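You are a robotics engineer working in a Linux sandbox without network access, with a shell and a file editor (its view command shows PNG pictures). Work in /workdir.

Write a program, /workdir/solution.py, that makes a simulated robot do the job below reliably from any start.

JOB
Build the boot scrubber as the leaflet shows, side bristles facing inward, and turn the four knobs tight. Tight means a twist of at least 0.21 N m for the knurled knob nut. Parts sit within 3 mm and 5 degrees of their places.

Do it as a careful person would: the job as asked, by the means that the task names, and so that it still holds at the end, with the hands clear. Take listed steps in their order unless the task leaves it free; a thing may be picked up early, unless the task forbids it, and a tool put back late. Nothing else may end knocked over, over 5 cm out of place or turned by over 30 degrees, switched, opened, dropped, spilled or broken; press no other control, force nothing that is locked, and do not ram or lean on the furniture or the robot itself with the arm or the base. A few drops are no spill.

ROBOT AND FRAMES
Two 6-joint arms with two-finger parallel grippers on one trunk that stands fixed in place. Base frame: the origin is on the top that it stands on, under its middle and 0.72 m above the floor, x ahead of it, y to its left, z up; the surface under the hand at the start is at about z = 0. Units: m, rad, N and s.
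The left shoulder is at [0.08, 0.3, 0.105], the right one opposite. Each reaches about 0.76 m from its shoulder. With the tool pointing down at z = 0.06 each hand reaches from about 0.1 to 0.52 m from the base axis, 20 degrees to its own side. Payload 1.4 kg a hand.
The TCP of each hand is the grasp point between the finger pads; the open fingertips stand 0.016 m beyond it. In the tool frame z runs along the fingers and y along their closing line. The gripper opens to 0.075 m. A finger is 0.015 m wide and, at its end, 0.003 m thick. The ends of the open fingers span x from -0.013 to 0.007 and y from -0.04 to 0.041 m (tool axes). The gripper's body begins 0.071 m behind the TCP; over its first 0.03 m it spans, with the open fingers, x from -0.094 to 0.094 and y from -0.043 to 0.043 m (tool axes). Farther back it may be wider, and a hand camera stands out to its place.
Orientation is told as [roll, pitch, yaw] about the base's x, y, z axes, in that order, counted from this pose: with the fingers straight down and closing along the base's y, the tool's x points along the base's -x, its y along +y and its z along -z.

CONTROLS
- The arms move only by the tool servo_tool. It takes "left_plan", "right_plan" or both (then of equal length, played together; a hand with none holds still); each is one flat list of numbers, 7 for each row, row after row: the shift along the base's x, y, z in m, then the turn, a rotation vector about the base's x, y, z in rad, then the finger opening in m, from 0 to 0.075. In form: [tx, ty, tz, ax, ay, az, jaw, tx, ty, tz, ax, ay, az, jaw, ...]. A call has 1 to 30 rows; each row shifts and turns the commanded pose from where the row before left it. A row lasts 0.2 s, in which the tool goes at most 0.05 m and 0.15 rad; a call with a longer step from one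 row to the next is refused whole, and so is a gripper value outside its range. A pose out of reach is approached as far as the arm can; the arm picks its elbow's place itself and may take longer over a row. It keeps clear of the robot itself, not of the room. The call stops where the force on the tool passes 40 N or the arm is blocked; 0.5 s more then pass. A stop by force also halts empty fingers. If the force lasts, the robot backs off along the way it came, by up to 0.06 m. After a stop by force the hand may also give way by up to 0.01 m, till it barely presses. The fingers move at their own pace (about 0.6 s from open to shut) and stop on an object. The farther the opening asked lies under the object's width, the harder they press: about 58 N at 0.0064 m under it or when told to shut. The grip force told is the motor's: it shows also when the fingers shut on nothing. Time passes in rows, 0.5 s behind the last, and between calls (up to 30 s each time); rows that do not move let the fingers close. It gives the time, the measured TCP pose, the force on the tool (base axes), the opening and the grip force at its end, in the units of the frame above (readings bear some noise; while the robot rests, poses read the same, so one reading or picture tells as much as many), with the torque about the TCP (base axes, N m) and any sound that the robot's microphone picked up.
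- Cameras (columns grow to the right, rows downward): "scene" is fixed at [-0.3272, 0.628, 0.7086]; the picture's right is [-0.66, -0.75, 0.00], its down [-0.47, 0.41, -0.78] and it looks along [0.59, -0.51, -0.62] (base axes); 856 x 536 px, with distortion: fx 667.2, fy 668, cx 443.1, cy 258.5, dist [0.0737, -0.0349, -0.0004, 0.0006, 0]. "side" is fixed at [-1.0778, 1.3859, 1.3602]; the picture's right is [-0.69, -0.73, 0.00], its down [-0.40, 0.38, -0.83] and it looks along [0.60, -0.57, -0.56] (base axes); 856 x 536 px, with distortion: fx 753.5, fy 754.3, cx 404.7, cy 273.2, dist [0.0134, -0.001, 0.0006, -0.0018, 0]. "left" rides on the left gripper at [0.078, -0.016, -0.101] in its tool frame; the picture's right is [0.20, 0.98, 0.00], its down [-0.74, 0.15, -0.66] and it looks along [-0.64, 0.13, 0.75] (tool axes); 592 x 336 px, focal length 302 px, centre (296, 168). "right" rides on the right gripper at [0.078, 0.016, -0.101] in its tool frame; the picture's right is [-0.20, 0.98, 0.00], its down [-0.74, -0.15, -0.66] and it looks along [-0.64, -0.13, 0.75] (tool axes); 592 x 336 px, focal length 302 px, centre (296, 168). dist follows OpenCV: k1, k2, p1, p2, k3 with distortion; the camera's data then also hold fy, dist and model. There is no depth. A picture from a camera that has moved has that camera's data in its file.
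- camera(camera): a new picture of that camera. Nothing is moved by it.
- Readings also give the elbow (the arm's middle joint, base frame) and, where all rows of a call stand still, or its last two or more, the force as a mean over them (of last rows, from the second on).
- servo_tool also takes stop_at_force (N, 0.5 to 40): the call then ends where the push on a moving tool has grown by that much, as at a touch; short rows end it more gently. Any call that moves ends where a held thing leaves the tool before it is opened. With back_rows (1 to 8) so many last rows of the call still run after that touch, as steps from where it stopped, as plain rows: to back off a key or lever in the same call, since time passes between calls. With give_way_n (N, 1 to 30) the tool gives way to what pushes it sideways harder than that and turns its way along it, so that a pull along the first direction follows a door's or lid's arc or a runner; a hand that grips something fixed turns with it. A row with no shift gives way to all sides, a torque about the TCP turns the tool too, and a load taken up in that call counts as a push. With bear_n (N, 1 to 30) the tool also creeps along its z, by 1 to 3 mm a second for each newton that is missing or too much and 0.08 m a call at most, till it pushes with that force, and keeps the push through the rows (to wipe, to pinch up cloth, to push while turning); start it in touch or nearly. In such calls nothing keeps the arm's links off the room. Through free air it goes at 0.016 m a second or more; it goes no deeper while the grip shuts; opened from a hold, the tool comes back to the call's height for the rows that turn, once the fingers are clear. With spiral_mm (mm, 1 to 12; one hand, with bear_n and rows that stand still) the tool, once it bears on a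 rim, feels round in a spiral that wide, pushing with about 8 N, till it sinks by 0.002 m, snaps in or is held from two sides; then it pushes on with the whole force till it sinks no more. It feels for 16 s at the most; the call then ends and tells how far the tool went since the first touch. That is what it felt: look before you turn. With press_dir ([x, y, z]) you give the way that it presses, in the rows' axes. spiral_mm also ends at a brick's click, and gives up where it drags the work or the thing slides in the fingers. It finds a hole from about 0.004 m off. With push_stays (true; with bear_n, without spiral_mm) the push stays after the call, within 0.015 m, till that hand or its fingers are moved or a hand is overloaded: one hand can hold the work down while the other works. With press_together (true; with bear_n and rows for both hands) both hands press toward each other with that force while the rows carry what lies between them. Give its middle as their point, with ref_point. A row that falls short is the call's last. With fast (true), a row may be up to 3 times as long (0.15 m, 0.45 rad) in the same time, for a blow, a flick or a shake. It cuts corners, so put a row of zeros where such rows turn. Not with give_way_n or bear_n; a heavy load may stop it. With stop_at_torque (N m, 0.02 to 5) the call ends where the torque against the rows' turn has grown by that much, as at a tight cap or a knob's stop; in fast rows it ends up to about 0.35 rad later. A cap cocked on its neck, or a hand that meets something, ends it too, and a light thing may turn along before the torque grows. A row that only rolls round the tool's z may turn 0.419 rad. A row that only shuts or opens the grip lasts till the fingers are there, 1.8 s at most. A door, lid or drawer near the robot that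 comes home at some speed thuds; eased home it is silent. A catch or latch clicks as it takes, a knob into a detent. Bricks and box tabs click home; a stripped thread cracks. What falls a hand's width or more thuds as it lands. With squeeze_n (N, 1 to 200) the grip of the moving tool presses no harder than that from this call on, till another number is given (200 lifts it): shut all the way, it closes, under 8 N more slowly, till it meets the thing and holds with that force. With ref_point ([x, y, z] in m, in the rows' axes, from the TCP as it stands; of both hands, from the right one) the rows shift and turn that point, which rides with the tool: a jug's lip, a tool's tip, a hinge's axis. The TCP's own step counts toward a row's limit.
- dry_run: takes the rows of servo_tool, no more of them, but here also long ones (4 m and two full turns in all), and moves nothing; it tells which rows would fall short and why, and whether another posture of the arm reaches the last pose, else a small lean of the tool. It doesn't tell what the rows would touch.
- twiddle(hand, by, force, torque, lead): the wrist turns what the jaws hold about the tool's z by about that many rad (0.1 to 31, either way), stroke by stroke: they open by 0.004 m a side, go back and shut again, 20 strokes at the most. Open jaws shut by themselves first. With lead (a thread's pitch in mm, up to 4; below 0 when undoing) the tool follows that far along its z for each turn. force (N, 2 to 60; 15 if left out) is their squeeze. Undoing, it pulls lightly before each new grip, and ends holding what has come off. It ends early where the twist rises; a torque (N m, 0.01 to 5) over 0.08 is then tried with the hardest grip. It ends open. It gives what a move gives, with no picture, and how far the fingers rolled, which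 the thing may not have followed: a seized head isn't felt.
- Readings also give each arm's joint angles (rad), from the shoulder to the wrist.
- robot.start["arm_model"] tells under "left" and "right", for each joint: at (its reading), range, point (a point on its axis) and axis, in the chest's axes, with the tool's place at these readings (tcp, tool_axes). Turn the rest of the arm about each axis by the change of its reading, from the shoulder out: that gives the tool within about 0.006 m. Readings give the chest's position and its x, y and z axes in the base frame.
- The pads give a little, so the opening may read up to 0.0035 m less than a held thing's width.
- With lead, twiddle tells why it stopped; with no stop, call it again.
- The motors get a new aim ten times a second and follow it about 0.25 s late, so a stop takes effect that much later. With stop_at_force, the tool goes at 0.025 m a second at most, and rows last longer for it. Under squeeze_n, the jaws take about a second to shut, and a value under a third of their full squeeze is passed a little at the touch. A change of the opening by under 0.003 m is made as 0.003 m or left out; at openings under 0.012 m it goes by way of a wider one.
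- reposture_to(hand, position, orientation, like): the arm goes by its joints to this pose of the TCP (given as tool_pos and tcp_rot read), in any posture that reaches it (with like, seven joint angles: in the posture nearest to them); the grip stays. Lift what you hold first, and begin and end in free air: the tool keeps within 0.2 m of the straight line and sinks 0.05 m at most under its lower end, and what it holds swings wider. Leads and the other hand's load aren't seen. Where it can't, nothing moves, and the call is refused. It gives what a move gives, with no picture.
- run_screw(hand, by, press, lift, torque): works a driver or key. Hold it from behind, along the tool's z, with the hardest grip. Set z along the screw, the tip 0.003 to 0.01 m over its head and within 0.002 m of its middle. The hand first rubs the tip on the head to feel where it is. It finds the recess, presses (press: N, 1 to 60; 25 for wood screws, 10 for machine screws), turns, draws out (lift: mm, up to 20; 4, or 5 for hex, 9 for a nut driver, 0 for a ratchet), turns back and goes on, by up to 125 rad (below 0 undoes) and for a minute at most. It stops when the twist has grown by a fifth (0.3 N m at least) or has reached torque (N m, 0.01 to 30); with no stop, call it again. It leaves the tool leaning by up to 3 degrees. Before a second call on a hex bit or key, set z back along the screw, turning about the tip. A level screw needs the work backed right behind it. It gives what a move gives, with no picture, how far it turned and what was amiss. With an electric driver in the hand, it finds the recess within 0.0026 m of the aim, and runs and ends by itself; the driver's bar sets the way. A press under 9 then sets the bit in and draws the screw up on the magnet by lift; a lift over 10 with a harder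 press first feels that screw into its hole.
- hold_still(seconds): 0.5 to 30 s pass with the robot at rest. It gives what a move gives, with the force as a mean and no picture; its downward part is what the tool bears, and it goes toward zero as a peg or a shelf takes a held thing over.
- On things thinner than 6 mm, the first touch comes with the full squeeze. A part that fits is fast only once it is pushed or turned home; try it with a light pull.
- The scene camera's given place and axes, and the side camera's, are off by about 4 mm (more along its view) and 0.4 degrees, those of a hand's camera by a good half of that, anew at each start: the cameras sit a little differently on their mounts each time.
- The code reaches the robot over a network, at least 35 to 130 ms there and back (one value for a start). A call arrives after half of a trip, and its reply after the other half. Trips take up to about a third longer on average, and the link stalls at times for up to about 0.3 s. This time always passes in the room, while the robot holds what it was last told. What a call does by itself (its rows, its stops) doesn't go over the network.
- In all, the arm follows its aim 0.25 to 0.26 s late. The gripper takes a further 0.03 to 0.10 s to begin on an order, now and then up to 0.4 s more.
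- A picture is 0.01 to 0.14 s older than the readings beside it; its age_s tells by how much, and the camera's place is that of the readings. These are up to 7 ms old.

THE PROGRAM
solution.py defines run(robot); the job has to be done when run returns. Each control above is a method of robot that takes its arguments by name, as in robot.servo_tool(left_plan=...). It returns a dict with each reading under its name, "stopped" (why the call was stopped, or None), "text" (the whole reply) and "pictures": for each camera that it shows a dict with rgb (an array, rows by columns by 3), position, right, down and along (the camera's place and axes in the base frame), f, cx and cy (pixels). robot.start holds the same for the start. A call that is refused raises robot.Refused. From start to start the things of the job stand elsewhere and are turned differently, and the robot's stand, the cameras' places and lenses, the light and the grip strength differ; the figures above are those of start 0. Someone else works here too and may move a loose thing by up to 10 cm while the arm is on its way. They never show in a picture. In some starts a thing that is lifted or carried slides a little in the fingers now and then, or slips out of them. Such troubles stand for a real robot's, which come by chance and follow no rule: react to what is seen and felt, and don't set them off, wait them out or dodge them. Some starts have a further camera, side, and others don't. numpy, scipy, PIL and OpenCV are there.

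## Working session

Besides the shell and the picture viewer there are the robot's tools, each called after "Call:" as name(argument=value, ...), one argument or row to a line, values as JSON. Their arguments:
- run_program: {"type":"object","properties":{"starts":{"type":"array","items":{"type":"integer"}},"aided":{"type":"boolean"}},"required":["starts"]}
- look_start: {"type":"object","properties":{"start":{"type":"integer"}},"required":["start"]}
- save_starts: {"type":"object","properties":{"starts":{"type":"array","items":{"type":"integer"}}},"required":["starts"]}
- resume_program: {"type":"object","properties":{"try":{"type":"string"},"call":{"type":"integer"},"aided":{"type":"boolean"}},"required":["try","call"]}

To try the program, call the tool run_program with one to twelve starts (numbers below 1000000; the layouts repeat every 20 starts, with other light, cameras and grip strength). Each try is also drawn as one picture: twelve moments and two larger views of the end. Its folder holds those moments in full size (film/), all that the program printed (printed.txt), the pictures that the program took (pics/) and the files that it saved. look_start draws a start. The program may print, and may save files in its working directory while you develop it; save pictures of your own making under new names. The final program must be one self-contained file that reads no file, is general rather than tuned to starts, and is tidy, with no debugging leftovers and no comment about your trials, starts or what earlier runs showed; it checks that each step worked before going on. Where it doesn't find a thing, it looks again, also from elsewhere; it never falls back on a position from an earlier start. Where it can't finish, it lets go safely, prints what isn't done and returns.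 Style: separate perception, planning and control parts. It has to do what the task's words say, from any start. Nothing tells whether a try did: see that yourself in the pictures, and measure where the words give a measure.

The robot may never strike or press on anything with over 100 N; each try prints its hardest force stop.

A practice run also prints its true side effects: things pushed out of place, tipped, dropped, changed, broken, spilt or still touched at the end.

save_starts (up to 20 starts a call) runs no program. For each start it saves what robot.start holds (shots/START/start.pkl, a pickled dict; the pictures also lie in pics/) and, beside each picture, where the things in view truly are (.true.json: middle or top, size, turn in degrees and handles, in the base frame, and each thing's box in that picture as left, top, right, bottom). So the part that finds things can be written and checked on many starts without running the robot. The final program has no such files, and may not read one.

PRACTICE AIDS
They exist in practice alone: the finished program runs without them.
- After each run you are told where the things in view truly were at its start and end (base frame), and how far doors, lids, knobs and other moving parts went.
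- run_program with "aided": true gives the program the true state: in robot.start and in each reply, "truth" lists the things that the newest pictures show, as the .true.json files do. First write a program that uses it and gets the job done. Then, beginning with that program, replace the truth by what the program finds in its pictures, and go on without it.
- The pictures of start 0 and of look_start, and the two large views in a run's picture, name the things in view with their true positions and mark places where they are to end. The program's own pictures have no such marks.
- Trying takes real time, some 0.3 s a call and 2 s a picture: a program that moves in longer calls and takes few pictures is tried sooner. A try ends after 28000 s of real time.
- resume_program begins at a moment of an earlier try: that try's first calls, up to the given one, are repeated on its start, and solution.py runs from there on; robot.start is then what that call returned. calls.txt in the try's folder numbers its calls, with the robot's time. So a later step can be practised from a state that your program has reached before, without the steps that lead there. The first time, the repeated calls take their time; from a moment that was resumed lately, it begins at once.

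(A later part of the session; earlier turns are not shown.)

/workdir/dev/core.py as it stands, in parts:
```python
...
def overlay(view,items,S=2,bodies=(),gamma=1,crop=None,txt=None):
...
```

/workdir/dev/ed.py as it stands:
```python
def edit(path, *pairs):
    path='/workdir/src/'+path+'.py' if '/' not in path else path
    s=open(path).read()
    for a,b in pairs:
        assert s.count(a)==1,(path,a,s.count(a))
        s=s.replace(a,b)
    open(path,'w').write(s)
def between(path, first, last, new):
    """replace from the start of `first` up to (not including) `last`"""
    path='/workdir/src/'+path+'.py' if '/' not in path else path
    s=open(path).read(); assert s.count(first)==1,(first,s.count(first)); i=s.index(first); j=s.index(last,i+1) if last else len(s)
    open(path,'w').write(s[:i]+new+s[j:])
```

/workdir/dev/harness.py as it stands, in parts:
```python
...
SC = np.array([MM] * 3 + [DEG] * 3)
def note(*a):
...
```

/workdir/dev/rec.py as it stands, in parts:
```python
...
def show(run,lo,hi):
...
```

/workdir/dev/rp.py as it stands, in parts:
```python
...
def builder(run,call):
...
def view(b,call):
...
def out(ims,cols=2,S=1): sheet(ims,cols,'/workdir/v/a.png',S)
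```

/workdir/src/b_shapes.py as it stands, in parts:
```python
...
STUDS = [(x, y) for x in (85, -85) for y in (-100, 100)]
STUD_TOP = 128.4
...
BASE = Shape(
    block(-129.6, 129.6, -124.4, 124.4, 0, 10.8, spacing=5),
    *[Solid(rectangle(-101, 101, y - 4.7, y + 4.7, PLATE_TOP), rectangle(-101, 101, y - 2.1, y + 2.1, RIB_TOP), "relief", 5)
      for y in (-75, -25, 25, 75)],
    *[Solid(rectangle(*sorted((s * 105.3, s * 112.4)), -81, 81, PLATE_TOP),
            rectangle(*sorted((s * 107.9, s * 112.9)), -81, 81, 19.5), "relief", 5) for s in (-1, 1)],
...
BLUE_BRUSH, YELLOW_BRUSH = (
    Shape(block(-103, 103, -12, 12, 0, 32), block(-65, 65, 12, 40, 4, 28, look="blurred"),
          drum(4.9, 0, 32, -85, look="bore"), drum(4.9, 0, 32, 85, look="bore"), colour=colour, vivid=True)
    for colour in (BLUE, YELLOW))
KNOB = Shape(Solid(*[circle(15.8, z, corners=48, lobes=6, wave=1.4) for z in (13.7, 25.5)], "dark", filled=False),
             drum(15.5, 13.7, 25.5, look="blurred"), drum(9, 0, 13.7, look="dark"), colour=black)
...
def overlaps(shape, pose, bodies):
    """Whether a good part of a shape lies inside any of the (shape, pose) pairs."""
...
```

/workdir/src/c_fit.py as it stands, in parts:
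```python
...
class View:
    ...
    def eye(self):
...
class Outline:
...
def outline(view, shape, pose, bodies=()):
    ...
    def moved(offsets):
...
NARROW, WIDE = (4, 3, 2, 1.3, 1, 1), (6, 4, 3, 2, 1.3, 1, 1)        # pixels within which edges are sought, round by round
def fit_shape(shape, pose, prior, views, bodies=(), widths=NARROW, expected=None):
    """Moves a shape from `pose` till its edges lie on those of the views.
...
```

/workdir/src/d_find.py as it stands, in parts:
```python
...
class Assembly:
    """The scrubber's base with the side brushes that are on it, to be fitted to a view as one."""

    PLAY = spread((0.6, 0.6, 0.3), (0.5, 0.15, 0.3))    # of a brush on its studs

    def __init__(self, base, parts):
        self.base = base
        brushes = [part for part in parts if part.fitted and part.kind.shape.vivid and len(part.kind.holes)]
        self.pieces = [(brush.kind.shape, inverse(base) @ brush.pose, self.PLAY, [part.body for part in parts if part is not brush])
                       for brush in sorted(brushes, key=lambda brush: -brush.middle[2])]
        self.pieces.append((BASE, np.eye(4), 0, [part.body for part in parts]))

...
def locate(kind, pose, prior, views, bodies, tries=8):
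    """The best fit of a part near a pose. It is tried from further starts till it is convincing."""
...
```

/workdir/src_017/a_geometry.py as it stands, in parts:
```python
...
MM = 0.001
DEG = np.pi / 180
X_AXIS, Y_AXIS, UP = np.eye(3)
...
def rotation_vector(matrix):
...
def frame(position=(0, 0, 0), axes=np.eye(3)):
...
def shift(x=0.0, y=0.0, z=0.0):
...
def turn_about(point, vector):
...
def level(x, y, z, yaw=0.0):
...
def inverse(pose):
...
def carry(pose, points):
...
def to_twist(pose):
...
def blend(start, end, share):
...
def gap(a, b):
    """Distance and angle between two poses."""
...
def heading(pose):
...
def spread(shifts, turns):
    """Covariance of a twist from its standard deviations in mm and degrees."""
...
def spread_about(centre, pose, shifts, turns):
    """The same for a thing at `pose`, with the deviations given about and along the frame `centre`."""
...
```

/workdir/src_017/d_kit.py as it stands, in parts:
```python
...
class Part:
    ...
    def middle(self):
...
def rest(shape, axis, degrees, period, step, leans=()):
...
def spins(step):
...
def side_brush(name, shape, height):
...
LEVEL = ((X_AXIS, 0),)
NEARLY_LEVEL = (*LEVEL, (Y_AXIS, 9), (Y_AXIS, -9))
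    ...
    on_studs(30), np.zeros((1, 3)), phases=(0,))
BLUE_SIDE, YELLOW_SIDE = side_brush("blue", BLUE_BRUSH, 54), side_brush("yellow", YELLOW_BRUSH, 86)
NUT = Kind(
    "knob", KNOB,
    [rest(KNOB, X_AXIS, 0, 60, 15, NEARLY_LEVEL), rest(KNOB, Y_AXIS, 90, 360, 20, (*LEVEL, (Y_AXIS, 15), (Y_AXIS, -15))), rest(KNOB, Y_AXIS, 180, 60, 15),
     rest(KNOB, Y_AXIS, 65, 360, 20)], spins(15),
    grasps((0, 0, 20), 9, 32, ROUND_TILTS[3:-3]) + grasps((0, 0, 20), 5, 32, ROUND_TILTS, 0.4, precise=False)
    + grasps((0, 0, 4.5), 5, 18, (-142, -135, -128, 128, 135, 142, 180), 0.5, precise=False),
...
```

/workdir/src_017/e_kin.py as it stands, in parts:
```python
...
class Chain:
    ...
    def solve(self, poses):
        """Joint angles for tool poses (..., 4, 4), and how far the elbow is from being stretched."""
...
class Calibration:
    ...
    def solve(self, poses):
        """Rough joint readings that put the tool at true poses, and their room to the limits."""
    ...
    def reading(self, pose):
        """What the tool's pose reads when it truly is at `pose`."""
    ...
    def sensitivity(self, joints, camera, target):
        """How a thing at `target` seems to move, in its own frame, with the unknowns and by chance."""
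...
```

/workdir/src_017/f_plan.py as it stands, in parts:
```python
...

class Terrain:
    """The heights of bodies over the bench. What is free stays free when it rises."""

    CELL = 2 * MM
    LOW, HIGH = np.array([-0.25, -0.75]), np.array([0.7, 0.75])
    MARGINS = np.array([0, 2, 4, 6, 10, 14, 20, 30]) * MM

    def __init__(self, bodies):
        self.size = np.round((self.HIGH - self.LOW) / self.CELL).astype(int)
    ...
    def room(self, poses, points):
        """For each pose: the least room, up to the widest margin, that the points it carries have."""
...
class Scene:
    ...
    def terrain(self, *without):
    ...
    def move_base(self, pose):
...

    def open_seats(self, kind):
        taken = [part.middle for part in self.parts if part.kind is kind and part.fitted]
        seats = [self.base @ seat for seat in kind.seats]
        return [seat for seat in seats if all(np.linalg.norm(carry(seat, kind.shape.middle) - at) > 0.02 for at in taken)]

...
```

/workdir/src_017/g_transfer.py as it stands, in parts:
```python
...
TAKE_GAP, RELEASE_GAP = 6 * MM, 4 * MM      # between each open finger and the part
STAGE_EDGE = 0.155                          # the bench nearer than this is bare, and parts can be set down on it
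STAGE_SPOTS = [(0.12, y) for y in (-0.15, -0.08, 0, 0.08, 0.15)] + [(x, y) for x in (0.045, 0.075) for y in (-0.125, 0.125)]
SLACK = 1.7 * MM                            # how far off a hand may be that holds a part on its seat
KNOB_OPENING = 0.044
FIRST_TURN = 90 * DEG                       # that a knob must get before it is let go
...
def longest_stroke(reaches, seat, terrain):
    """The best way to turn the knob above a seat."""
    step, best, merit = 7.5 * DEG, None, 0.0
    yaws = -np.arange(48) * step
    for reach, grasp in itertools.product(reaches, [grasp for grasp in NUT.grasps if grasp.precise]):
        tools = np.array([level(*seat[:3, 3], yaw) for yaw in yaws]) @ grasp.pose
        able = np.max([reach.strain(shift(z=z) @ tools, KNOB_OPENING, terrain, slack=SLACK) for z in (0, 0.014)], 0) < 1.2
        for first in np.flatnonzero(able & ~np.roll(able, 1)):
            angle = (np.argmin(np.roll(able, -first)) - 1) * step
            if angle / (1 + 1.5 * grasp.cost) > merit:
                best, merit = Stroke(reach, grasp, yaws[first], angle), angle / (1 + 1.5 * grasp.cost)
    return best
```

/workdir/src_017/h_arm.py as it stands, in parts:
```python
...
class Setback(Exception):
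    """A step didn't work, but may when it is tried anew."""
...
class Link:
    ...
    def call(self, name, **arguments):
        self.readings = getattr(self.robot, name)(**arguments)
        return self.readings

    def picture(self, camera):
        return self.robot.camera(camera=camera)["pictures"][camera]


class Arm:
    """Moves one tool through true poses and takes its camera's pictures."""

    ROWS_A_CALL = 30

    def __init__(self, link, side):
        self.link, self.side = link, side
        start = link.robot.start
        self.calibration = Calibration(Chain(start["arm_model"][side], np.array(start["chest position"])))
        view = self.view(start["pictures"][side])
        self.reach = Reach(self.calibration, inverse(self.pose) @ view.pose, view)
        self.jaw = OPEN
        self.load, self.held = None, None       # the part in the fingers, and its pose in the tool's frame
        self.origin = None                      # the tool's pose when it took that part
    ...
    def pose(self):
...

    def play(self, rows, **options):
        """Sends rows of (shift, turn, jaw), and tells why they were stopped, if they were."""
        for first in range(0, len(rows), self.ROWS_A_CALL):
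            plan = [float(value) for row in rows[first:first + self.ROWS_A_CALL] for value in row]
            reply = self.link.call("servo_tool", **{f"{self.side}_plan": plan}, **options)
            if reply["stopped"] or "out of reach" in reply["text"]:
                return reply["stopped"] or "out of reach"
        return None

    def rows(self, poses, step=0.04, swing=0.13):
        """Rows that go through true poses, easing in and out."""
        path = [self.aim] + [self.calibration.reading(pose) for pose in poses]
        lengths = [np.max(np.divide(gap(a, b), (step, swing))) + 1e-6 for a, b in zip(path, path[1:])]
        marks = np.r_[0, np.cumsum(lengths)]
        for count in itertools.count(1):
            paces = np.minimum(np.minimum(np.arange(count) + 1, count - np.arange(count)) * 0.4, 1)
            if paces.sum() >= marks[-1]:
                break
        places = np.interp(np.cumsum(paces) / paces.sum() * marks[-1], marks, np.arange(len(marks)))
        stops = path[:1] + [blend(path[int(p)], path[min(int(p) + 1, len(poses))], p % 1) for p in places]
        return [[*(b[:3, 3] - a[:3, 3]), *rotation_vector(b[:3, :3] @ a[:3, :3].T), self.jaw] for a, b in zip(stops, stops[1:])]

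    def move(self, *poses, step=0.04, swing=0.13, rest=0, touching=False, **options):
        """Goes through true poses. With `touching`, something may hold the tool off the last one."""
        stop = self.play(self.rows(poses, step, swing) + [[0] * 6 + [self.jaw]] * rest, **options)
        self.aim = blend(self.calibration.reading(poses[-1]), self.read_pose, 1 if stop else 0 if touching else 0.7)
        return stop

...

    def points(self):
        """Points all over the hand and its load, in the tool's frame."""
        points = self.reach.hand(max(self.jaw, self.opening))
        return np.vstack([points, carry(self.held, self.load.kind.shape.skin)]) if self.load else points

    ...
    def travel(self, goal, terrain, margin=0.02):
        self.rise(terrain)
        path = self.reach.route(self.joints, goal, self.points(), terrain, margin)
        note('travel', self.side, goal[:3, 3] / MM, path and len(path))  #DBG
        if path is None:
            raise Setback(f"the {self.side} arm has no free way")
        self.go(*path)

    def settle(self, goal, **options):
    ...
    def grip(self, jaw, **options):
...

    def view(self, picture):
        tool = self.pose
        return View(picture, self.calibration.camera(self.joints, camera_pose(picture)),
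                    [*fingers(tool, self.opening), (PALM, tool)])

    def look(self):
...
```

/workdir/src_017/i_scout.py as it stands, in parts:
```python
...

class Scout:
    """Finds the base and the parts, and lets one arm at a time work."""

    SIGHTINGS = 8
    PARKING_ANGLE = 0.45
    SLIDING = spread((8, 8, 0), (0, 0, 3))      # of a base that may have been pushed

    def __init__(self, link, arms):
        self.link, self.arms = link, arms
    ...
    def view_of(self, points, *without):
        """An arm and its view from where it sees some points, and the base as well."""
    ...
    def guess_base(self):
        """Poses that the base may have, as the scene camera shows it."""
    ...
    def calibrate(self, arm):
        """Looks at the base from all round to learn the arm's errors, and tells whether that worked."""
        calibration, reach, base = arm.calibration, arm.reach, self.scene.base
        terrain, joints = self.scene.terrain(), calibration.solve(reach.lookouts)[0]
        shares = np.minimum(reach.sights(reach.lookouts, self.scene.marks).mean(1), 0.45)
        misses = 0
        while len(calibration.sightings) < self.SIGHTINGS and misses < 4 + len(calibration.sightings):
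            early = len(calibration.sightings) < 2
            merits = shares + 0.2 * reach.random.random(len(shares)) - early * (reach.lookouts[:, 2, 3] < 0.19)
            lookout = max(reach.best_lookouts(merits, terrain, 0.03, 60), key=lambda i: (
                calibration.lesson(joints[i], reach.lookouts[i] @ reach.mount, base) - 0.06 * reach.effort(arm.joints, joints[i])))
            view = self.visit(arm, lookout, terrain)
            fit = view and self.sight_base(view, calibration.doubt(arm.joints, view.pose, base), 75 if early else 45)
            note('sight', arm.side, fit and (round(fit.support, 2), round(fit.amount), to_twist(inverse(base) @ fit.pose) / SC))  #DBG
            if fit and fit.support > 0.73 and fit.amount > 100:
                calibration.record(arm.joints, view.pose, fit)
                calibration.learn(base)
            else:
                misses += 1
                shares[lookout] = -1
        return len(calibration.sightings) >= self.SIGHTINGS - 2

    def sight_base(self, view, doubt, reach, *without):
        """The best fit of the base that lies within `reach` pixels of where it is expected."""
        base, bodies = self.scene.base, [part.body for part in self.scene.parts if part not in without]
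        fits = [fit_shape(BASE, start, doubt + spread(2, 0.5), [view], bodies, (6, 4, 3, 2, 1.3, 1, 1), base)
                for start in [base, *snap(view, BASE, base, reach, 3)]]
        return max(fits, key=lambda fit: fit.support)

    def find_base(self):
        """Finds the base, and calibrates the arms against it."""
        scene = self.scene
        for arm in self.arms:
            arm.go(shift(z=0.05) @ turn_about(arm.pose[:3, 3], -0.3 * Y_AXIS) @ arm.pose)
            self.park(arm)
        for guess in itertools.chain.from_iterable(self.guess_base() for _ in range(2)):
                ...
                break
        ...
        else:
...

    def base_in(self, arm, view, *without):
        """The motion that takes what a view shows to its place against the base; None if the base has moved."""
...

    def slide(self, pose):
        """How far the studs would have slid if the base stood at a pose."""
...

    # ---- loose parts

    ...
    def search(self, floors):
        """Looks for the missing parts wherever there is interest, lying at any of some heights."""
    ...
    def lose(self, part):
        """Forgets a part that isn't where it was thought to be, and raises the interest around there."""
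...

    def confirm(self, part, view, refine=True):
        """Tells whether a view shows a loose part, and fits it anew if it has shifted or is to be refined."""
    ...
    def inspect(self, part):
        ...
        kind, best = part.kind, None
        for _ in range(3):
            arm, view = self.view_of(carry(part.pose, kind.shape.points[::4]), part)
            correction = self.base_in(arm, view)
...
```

```bash
cd /workdir/dev; cat > t22.py <<'E'
from rp import *
ims=[]
for run,cs in (('017_start2',(619,648,678,698,731,733,735,737)),('017_start1',(560,629,650,678))):
  for c in cs:
    b=builder(run,min(c,698 if run[-1]=='2' else 650)); arm,v=view(b,c); base=b.scene.base
    parts=[p for p in b.scene.parts if p.kind is not NUT]
    doubt=4*arm.calibration.sensitivity(arm.joints,v.pose,base)[1]+spread(1.2,(0.12,0.12,0.2))
    f0=fit_shape(BASE,base,doubt,[v],[p.body for p in parts]); v.pose=base@inverse(f0.pose)@v.pose
    s=f'{c} base {f0.support:.2f}'; items=[]
    for p in parts:
        if p.kind is YELLOW_SIDE:
            f=max((fit_shape(p.kind.shape,turn_about(p.middle,base[:3,1]*a*DEG)@shift(z=a*DEG*0.085)@p.pose,spread((1,1,5),(1,4,.5)),[v],[],WIDE,p.pose) for a in (0,2,4,6)),key=lambda f:f.support)
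            h=carry(inverse(base),carry(f.pose,p.kind.holes))/MM
            s+=f' | {f.support:.2f} {f.amount:.0f} '+str((h-[0,0,86])[np.argsort(h[:,0])].round(1).tolist()); items.append((p.kind.shape,f.pose))
    print(s); ims.append(overlay(v,items,S=1,txt=c))
out(ims,3)
E
python t22.py; python -c "
import rec
rec.show('017_start2',679,697)" | grep stop_at | cut -c1-200
```

```text
619 base 0.70 | 0.87 55 [[-84.9, 100.1, 0.6], [85.1, 100.0, 0.0]] | 0.56 51 [[-84.7, -99.3, -0.4], [85.3, -99.7, -2.4]]
648 base 0.63 | 0.91 41 [[-84.7, 100.3, 0.5], [85.3, 100.1, 0.4]] | 0.58 54 [[-84.0, -99.3, -0.3], [86.0, -99.4, -5.1]]
678 base 0.62 | 0.94 40 [[-84.8, 100.3, 0.6], [85.2, 100.2, 0.5]] | 0.51 49 [[-84.3, -99.6, -0.0], [85.7, -99.9, -4.3]]
698 base 0.64 | 0.00 0 [[-85.0, 100.0, 0.0], [85.0, 100.0, 0.0]] | 0.63 73 [[-84.4, -100.1, -1.4], [85.6, -100.3, 0.7]]
731 base 0.69 | 0.81 36 [[-84.6, 100.1, 7.9], [85.3, 100.4, 2.3]] | 0.62 102 [[-85.1, -100.4, 0.6], [84.9, -101.2, 0.5]]
733 base 0.69 | 0.80 124 [[-85.2, 99.2, 11.5], [84.7, 99.3, 4.1]] | 0.87 26 [[-85.2, -99.7, -0.2], [84.8, -99.9, 0.3]]
735 base 0.73 | 0.89 122 [[-84.9, 100.0, 11.9], [84.9, 99.5, 3.4]] | 0.53 39 [[-84.7, -100.6, 2.4], [85.3, -100.9, 2.7]]
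737 base 0.62 | 0.80 34 [[-84.6, 100.1, 8.3], [85.3, 100.4, 2.4]] | 0.62 105 [[-85.0, -100.4, 0.1], [85.0, -101.2, 1.0]]
560 base 0.41 | 0.99 81 [[-85.0, 99.9, 1.1], [85.0, 99.9, 0.8]] | 0.74 84 [[-85.6, -100.2, -0.1], [84.4, -100.2, -0.7]]
629 base 0.61 | 0.96 69 [[-85.0, 99.9, 1.5], [85.0, 99.9, 1.5]] | 0.75 102 [[-85.6, -99.6, 0.6], [84.4, -99.7, 0.6]]
650 base 0.68 | 0.95 51 [[-84.9, 99.9, 8.7], [84.9, 100.0, 2.4]] | 0.81 223 [[-85.4, -100.2, -1.1], [84.6, -100.7, 1.0]]
678 base 0.71 | 0.91 36 [[-84.8, 100.1, 6.0], [85.1, 100.4, 0.6]] | 0.68 119 [[-85.1, -100.5, 1.8], [84.9, -100.7, -0.0]]
682 r 30 [ 1.3 -1.9  0.9] [  -5.1   10.7 -216. ] 0.0 {'stop_at_torque': 0.4} -> [237.1 -37.1 150. ] [  1.2   2.8 -42.1] [-0.4, 0.2, -0.2] [0.48, -0.36, 0.1] 0.031 1033.2 
683 r 4 [-0.1  0.4  0.4] [ -0.3   1.3 -23.7] 0.0 {'stop_at_torque': 0.4} -> [236.8 -36.2 150.4] [  0.1   3.5 -66.1] [1.7, 2.5, 2.6] [-0.26, 0.16, 0.05] 0.031 1034.6 
689 r 30 [ 1.6 -1.   1.5] [  -5.1   10.7 -216.1] 0.0 {'stop_at_torque': 0.4} -> [237.4 -36.8 149.8] [  1.4   3.  -42.1] [-0.5, -0.8, -2.4] [0.2, -0.04, 0.11] 0.031 1052.3 
690 r 4 [-0.1  0.4  0.4] [ -0.3   1.3 -23.7] 0.0 {'stop_at_torque': 0.4} -> [237.4 -36.7 150.1] [  0.    3.4 -65.6] [0.4, 1.0, 0.3] [-0.07, -0.15, 0.08] 0.031 1053.7 
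696 r 30 [ 1.9 -1.9  1. ] [  -4.9   10.5 -215.9] 0.0 {'stop_at_torque': 0.4} -> [236.4 -37.1 147.7] [  2.5   1.8 -17.2] [-0.3, 0.6, 0.1] [-0.21, 0.11, 0.03] 0.0316 1074.2 ['stopped in row 29 (right ha
```

View /workdir/v/a.png

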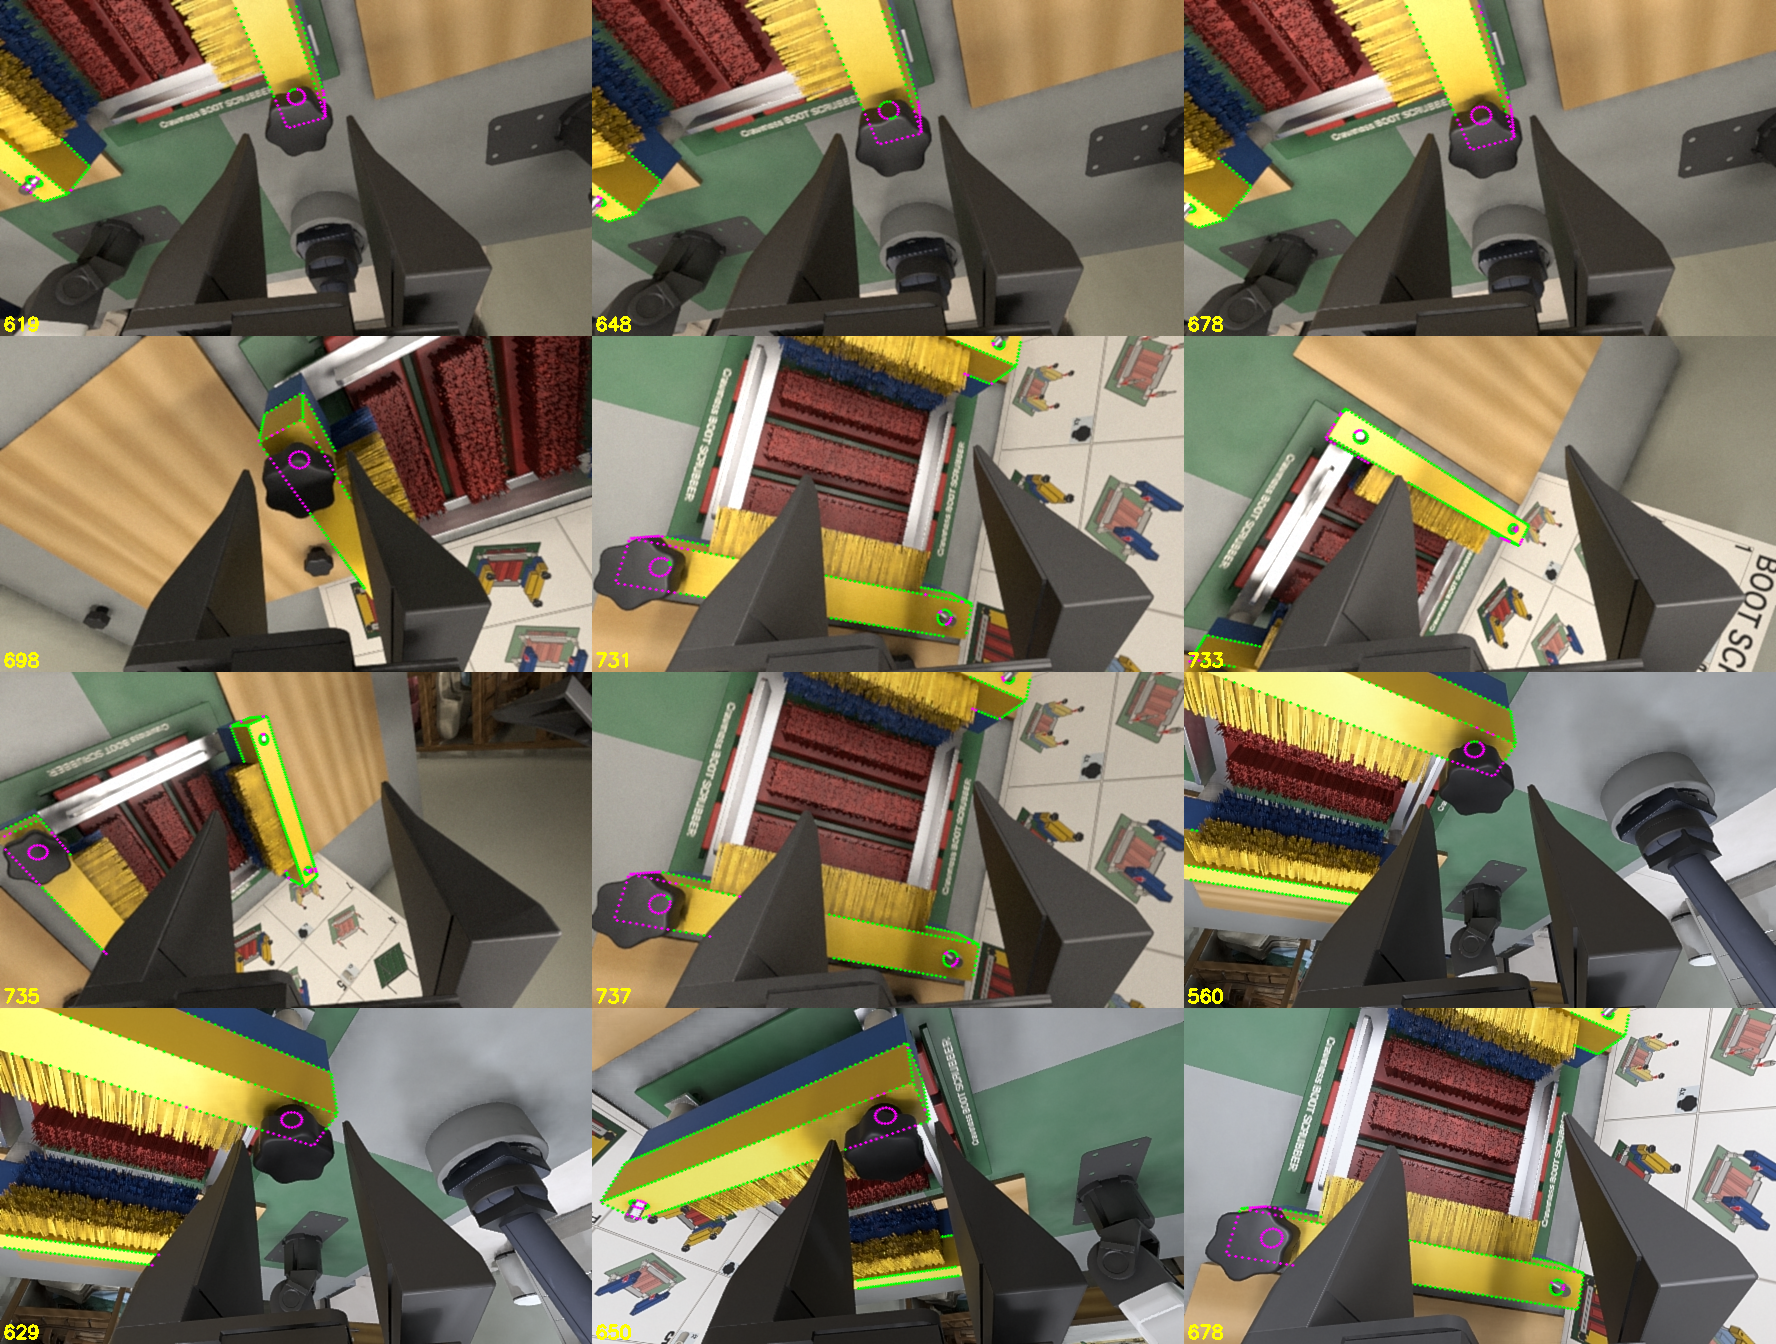

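```bash
cd /workdir; grep -h "VERIFY" runs/01[3-7]*/notes.txt | sed 's/^\[[^]]*\]//' | tr -s ' ' | grep -v "sole" | sort | cut -c1-90
```

```text
 VERIFY blue side brush 0.89 137 [-0.5 0.2 0.4] [1.6 0.9]
 VERIFY blue side brush 0.9 160 [-0.5 0.3 0.5] [1. 0.7]
 VERIFY blue side brush 0.96 172 [0.3 0.5 1.5] [1.9 1.4]
 VERIFY blue side brush 0.96 226 [-0.5 -0.1 0.8] [0.9 1.1]
 VERIFY scraper bar 0.66 141 [-0.5 0.2 2.8] [3.8 2. ]
 VERIFY scraper bar 0.79 260 [-0.2 -0.4 1.3] [0.7 2.3]
 VERIFY scraper bar 0.8 202 [-0.2 0.7 1.8] [1.7 2.3]
 VERIFY scraper bar 0.81 164 [-0.7 0.1 2.2] [2.6 2. ]
 VERIFY scraper bar 0.81 271 [-0.2 0.6 0. ] [1.7 1.8]
 VERIFY sleeve 0.9 33 [ 0.6 -0.2 1. ] [1.2]
 VERIFY sleeve 0.9 34 [ 0.4 -0.1 1.3] [1.4]
 VERIFY sleeve 0.92 32 [ 0.2 -0.3 0.4] [0.6]
 VERIFY sleeve 0.93 35 [-0.1 0.8 1.2] [1.5]
 VERIFY sleeve 0.94 38 [-0.5 0.3 -0.6] [0.8]
 VERIFY sleeve 0.95 31 [ 0.8 -0.5 0.3] [1.]
 VERIFY sleeve 0.96 37 [ 0.2 -0.2 -0. ] [0.3]
 VERIFY sleeve 0.96 45 [ 0.5 -0.4 0.5] [0.8]
 VERIFY yellow side brush 0.85 171 [ 0.9 -0. 0.2] [1.1 1. ]
 VERIFY yellow side brush 0.95 139 [-1.3 0.6 0.5] [1.6 1.6]
 VERIFY yellow side brush 0.95 157 [-0.2 -0.2 1.1] [1.6 0.8]
 VERIFY yellow side brush 0.97 186 [ 0.4 -0.3 0.3] [1.2 0.6]
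```

```bash
cd /workdir/dev; python - <<'E'
from ed import *
edit('d_find',("spread((0.6, 0.6, 0.3), (0.5, 0.15, 0.3))","spread((0.8, 0.8, 0.5), (0.6, 0.2, 0.3))"))
edit('d_kit',('side_brush("blue", BLUE_BRUSH, 54), side_brush("yellow", YELLOW_BRUSH, 86)','side_brush("blue", BLUE_BRUSH, 54.5), side_brush("yellow", YELLOW_BRUSH, 86.5)'),
 ('''    [rest(KNOB, X_AXIS, 0, 60, 15, NEARLY_LEVEL), rest(KNOB, Y_AXIS, 90, 360, 20, (*LEVEL, (Y_AXIS, 15), (Y_AXIS, -15))), rest(KNOB, Y_AXIS, 180, 60, 15),
     rest(KNOB, Y_AXIS, 65, 360, 20)], spins(15),''','''    [rest(KNOB, X_AXIS, 0, 60, 15, NEARLY_LEVEL), rest(KNOB, Y_AXIS, 90, 360, 20, (*LEVEL, (Y_AXIS, 15), (Y_AXIS, -15))),
     rest(KNOB, Y_AXIS, 180, 60, 15), rest(KNOB, Y_AXIS, 65, 360, 20)], spins(15),'''))
edit('f_plan',('''    def open_seats(self, kind):''','''    def fitted(self, *kinds):
        return [part for part in self.parts if part.kind in kinds and part.fitted]

    def astray(self, part):
        """Whether a loose part lies on the scrubber or on the stage, where it is in the way."""
        return part.middle[0] < STAGE_EDGE or (np.abs(carry(inverse(self.base), part.middle)[:2]) < BASE.box.max(0)[:2]).all()

    def open_seats(self, kind):'''),
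 ("taken = [part.middle for part in self.parts if part.kind is kind and part.fitted]","taken = [part.middle for part in self.fitted(kind)]"),
 ('''class Terrain:''','''STAGE_EDGE = 0.155      # the bench nearer than this is bare, and parts can be set down on it


class Terrain:'''))
edit('g_transfer',('''STAGE_EDGE = 0.155                          # the bench nearer than this is bare, and parts can be set down on it
''',''),
 ("            angle = (np.argmin(np.roll(able, -first)) - 1) * step\n","            angle = min(np.argmin(np.roll(able, -first)) - 1, 40) * step\n"))

edit('h_arm',('''        self.readings = getattr(self.robot, name)(**arguments)
        return self.readings
''','''        try:
            self.readings = getattr(self.robot, name)(**arguments)
        except self.robot.Refused as refusal:
            raise Setback(f"a move was refused: {refusal}") from None
        return self.readings
'''),
 ('''    def play(self''','''    def twist(self, point):
        """The torque on the tool about the upright through a point."""
        return (self.reading("wrist_torque") + np.cross(self.pose[:3, 3] - point, self.reading("wrist_force")))[2]

    def play(self'''),
 ('''    def rows(self, poses, step=0.04, swing=0.13):
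        """Rows that go through true poses, easing in and out."""
        path = [self.aim] + [self.calibration.reading(pose) for pose in poses]
        lengths = [np.max(np.divide(gap(a, b), (step, swing))) + 1e-6 for a, b in zip(path, path[1:])]
''','''    def rows(self, poses, step, pace):
        """Rows that go through true poses, easing in and out. `pace` is a share of the full speed, or one for each pose."""
        path = [self.aim] + [self.calibration.reading(pose) for pose in poses]
        lengths = np.max([np.divide(gap(a, b), (step, self.TURN_A_ROW)) for a, b in zip(path, path[1:])], 1) / pace + 1e-6
'''),
 ("    ROWS_A_CALL = 30\n","    ROWS_A_CALL = 30\n    TURN_A_ROW = 0.13\n"),
 ('''            paces = np.minimum(np.minimum(np.arange(count) + 1, count - np.arange(count)) * 0.4, 1)
            if paces.sum() >= marks[-1]:
                break
        places = np.interp(np.cumsum(paces) / paces.sum() * marks[-1], marks, np.arange(len(marks)))
''','''            strides = np.minimum(np.minimum(np.arange(count) + 1, count - np.arange(count)) * 0.4, 1)
            if strides.sum() >= marks[-1]:
                break
        places = np.interp(np.cumsum(strides) / strides.sum() * marks[-1], marks, np.arange(len(marks)))
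'''))
between('h_arm','    def move(self','    def points(self)','''    def move(self, *poses, step=0.04, pace=1.0, touching=False, **options):
        """Goes through true poses, and tells why it didn't get there, if so. With `touching`, something may hold it off."""
        stop = self.play(self.rows(poses, step, pace), **options)
        distance, angle = gap(self.pose, poses[-1])
        held_back = not touching and (distance > 25 * MM or angle > 10 * DEG)
        self.aim = blend(self.calibration.reading(poses[-1]), self.read_pose, 1 if stop else 0 if touching or held_back else 0.7)
        return stop or ("something held it back" if held_back else None)

    def go(self, *poses, **options):
        """A move that nothing should stop."""
        stop = self.move(*poses, **options)
        if stop:
            raise Setback(f"the {self.side} arm was stopped: {stop}")

''')
edit('h_arm',('''        self.go(*path)
''','''        self.go(*path, pace=np.clip(terrain.room(np.array(path), self.points()) / 0.02, 0.4, 1))
'''),("        for _ in range(3):\n            self.go(goal, **options)","        for _ in range(2):\n            self.go(goal, **options)"),
 ('''    def view(self, picture):''','''    def is_empty(self):
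        """Shuts the fingers, and tells whether there is nothing between them."""
        self.grip(0)
        return self.opening < 1.5 * MM

    def view(self, picture):'''))

edit('i_scout',("fit = view and self.sight_base(view, calibration.doubt(arm.joints, view.pose, base), 75 if early else 45)",
  "doubt = view and calibration.doubt(arm.joints, view.pose, base) + spread(2, 0.5)\n            fit = view and Assembly(base, []).search(view, doubt, 75 if early else 45)"),
  ("            fit = view and Assembly","            fit = view and Assembly"))
s=open('/workdir/src/i_scout.py').read()
s=s.replace("doubt = view and calibration.doubt(arm.joints, view.pose, base) + spread(2, 0.5)\n            fit = view and Assembly(base, []).search(view, doubt, 75 if early else 45)",
 "fit = view and Assembly(base, []).search(\n                view, calibration.doubt(arm.joints, view.pose, base) + spread(2, 0.5), 75 if early else 45)")
open('/workdir/src/i_scout.py','w').write(s)
between('i_scout','    def sight_base(','    def find_base(','')
between('i_scout','    def base_in(','    # ---- loose parts','''    def see_base(self, arm, view, *without):
        """A fit of the base to a view. It is only sought farther off if it doesn't show well where it should."""
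        base = self.scene.base
        assembly = Assembly(base, [part for part in self.scene.parts if part not in without])
        doubt = 4 * arm.calibration.sensitivity(arm.joints, view.pose, base)[1] + spread(1.2, (0.12, 0.12, 0.2))
        fit = assembly.fit(view, doubt)
        if fit.support < 0.7 and fit.wanted.sum() > 120:
            other = assembly.search(view, doubt + self.SLIDING, 60)
            fit = other if other.support > max(fit.support + 0.12, 0.68) else fit
        note('   base', round(fit.support, 2), round(fit.amount), to_twist(inverse(base) @ fit.pose) / SC, round(slide(base, fit.pose) / MM, 1))  #DBG
        return fit

    def base_in(self, arm, view, *without):
        """The motion that takes what a view shows to its place against the base; None if the base has moved."""
        fit = self.see_base(arm, view, *without)
        if fit.support > 0.5 and slide(self.scene.base, fit.pose) < 4 * MM:
            return self.scene.base @ inverse(fit.pose)
        return np.eye(4) if fit.wanted.sum() < 60 else None

    def follow_base(self):
        """Makes sure of where the base stands, and finds it anew if it has moved."""
        scene, known = self.scene, self.scene.base

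        def guesses():
            yield known
            yield from self.guess_base()

        try:
            for guess in guesses():
                scene.move_base(guess)
                poses = []
                for attempt in range(8):
                    fit = self.see_base(*self.view_of(scene.marks))
                    if fit.support > 0.62 and fit.amount > 80:
                        if slide(known, fit.pose) < 2 * MM:
                            return
                        poses.append(np.r_[fit.pose[:2, 3], known[2, 3], heading(fit.pose)])
                        agreeing = [pose for pose in poses if slide(level(*pose), fit.pose) < 3 * MM]
                        scene.move_base(level(*np.mean(agreeing, 0)))
                        if len(agreeing) == 3:
                            note('BASE NOW', scene.base[:3, 3] / MM, heading(scene.base) / DEG)  #DBG
                            known = scene.base
                            return
                    elif attempt - len(poses) >= 2:
                        break
        finally:
            scene.move_base(known)
        raise Setback("the scrubber's base wasn't seen clearly")

''')
between('i_scout','    def confirm(',None,'''    def confirm(self, part, view, closely=True):
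        """Tells whether a view shows a loose part, and fits it anew if it has shifted or is looked at `closely`."""
        kind, bodies, centre = part.kind, self.scene.bodies(part), frame(part.middle)
        strict = closely and not overlaps(kind.shape, part.pose, self.scene.phantoms)
        needed = 0.45 if not strict else 0.8 if kind.shape.vivid else 0.55
        fit, shifted = locate(kind, part.pose, spread_about(centre, part.pose, 1.3, (0.5, 0.5, 0.7)), [view], bodies, 1), False
        if fit.support < max(needed, 0.75):
            other = locate(kind, part.pose, spread_about(centre, part.pose, (4, 4, 2.5), (3, 3, 4)), [view], bodies)
            if other.support > max(fit.support + 0.1, needed + 0.05):
                fit, shifted = other, True
        note('confirm', kind.name, round(fit.support, 2), round(fit.weakest, 2), round(fit.amount), (carry(fit.pose, kind.shape.middle) - part.middle) / MM, rotation_vector(fit.pose[:3, :3] @ part.pose[:3, :3].T) / DEG)  #DBG
        shown = fit.support > needed and fit.weakest > 0.35 * strict
        if shown and (closely or shifted):
            part.pose = fit.pose
        return shown

    def check_around(self, arm, target):
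        """Makes sure that the part under the hand and its neighbours are still where they were."""
        view, gone = arm.look(), []
        for part in list(self.scene.parts):
            shown = outline(view, part.kind.shape, part.pose, self.scene.bodies(part)).weights.sum()
            near = part.kind.shape.distance(carry(inverse(part.pose), target.middle[None]))[0] < 0.08
            if (part is target or near and not part.fitted and shown > 30) and not self.confirm(part, view, part is target):
                self.lose(part)
                self.scene.phantoms.append(part.body)
                gone.append(part.kind.name)
        if gone:
            raise Setback(f"not where it was seen: {', '.join(gone)}")

    # ---- fitted parts

    def inspect(self, part):
        """Makes sure that a part lies on the seat that it was let go over, looking from further sides while in doubt."""
        scene, kind, views, fit = self.scene, part.kind, [], None
        place = inverse(scene.base) @ part.pose
        for _ in range(5):
            arm, view = self.view_of(carry(part.pose, kind.shape.points[::4]), part)
            correction = self.base_in(arm, view)
            if correction is None or slide(scene.base, correction @ scene.base) > 2.5 * MM:
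                self.follow_base()
                views = views if gap(part.pose, scene.base @ place)[0] < 0.1 * MM else []
                part.pose = scene.base @ place
                continue
            view.pose = correction @ view.pose
            views.append(view)
            prior = spread_about(frame(part.middle), part.pose, (1.5, 1.5, 4), (3, 2, 1))
            fit = locate(kind, part.pose, prior, views, scene.bodies(part))
            marks = kind.holes if len(kind.holes) else kind.shape.box[kind.shape.box[:, 2] == 0]
            misses = np.linalg.norm(carry(fit.pose, marks) - carry(part.pose, marks), axis=1)
            levers = np.c_[np.tile(UP, (len(marks), 1)), np.cross(marks, UP)]
            doubts = np.sqrt(np.diag(levers @ np.linalg.solve(fit.information + np.linalg.inv(prior), levers.T)))
            note('VERIFY', kind.name, len(views), round(fit.support, 2), round(fit.amount), (fit.pose - part.pose)[:3, 3] / MM, misses / MM, doubts / MM)  #DBG
            if fit.support > 0.5 and (misses + doubts * (len(views) < 3)).max() < 4 * MM:
                part.fitted = True
                return
        if fit is None or fit.support < 0.5:
            self.lose(part)
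            raise Setback(f"the {kind.name} doesn't show on its seat")
        part.pose = fit.pose
        raise Setback(f"the {kind.name} isn't down on its seat")


''')
edit('i_scout',('''class Scout:''','''def slide(base, pose):
    """How far the studs have slid if the base has gone to a pose."""
    studs = np.c_[STUDS, np.full(4, STUD_TOP / 2)] * MM
    return np.linalg.norm((carry(pose, studs) - carry(base, studs))[:, :2], axis=1).max()


class Scout:'''))
E
sed -n '/def calibrate/,/def find_base/p' ../src/i_scout.py
```

```text
    def calibrate(self, arm):
        """Looks at the base from all round to learn the arm's errors, and tells whether that worked."""
        calibration, reach, base = arm.calibration, arm.reach, self.scene.base
        terrain, joints = self.scene.terrain(), calibration.solve(reach.lookouts)[0]
        shares = np.minimum(reach.sights(reach.lookouts, self.scene.marks).mean(1), 0.45)
        misses = 0
        while len(calibration.sightings) < self.SIGHTINGS and misses < 4 + len(calibration.sightings):
            early = len(calibration.sightings) < 2
            merits = shares + 0.2 * reach.random.random(len(shares)) - early * (reach.lookouts[:, 2, 3] < 0.19)
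            lookout = max(reach.best_lookouts(merits, terrain, 0.03, 60), key=lambda i: (
                calibration.lesson(joints[i], reach.lookouts[i] @ reach.mount, base) - 0.06 * reach.effort(arm.joints, joints[i])))
            view = self.visit(arm, lookout, terrain)
            fit = view and Assembly(base, []).search(
                view, calibration.doubt(arm.joints, view.pose, base) + spread(2, 0.5), 75 if early else 45)
            note('sight', arm.side, fit and (round(fit.support, 2), round(fit.amount), to_twist(inverse(base) @ fit.pose) / SC))  #DBG
            if fit and fit.support > 0.73 and fit.amount > 100:
                calibration.record(arm.joints, view.pose, fit)
                calibration.learn(base)
            else:
                misses += 1
                shares[lookout] = -1
        return len(calibration.sightings) >= self.SIGHTINGS - 2

    def find_base(self):
```

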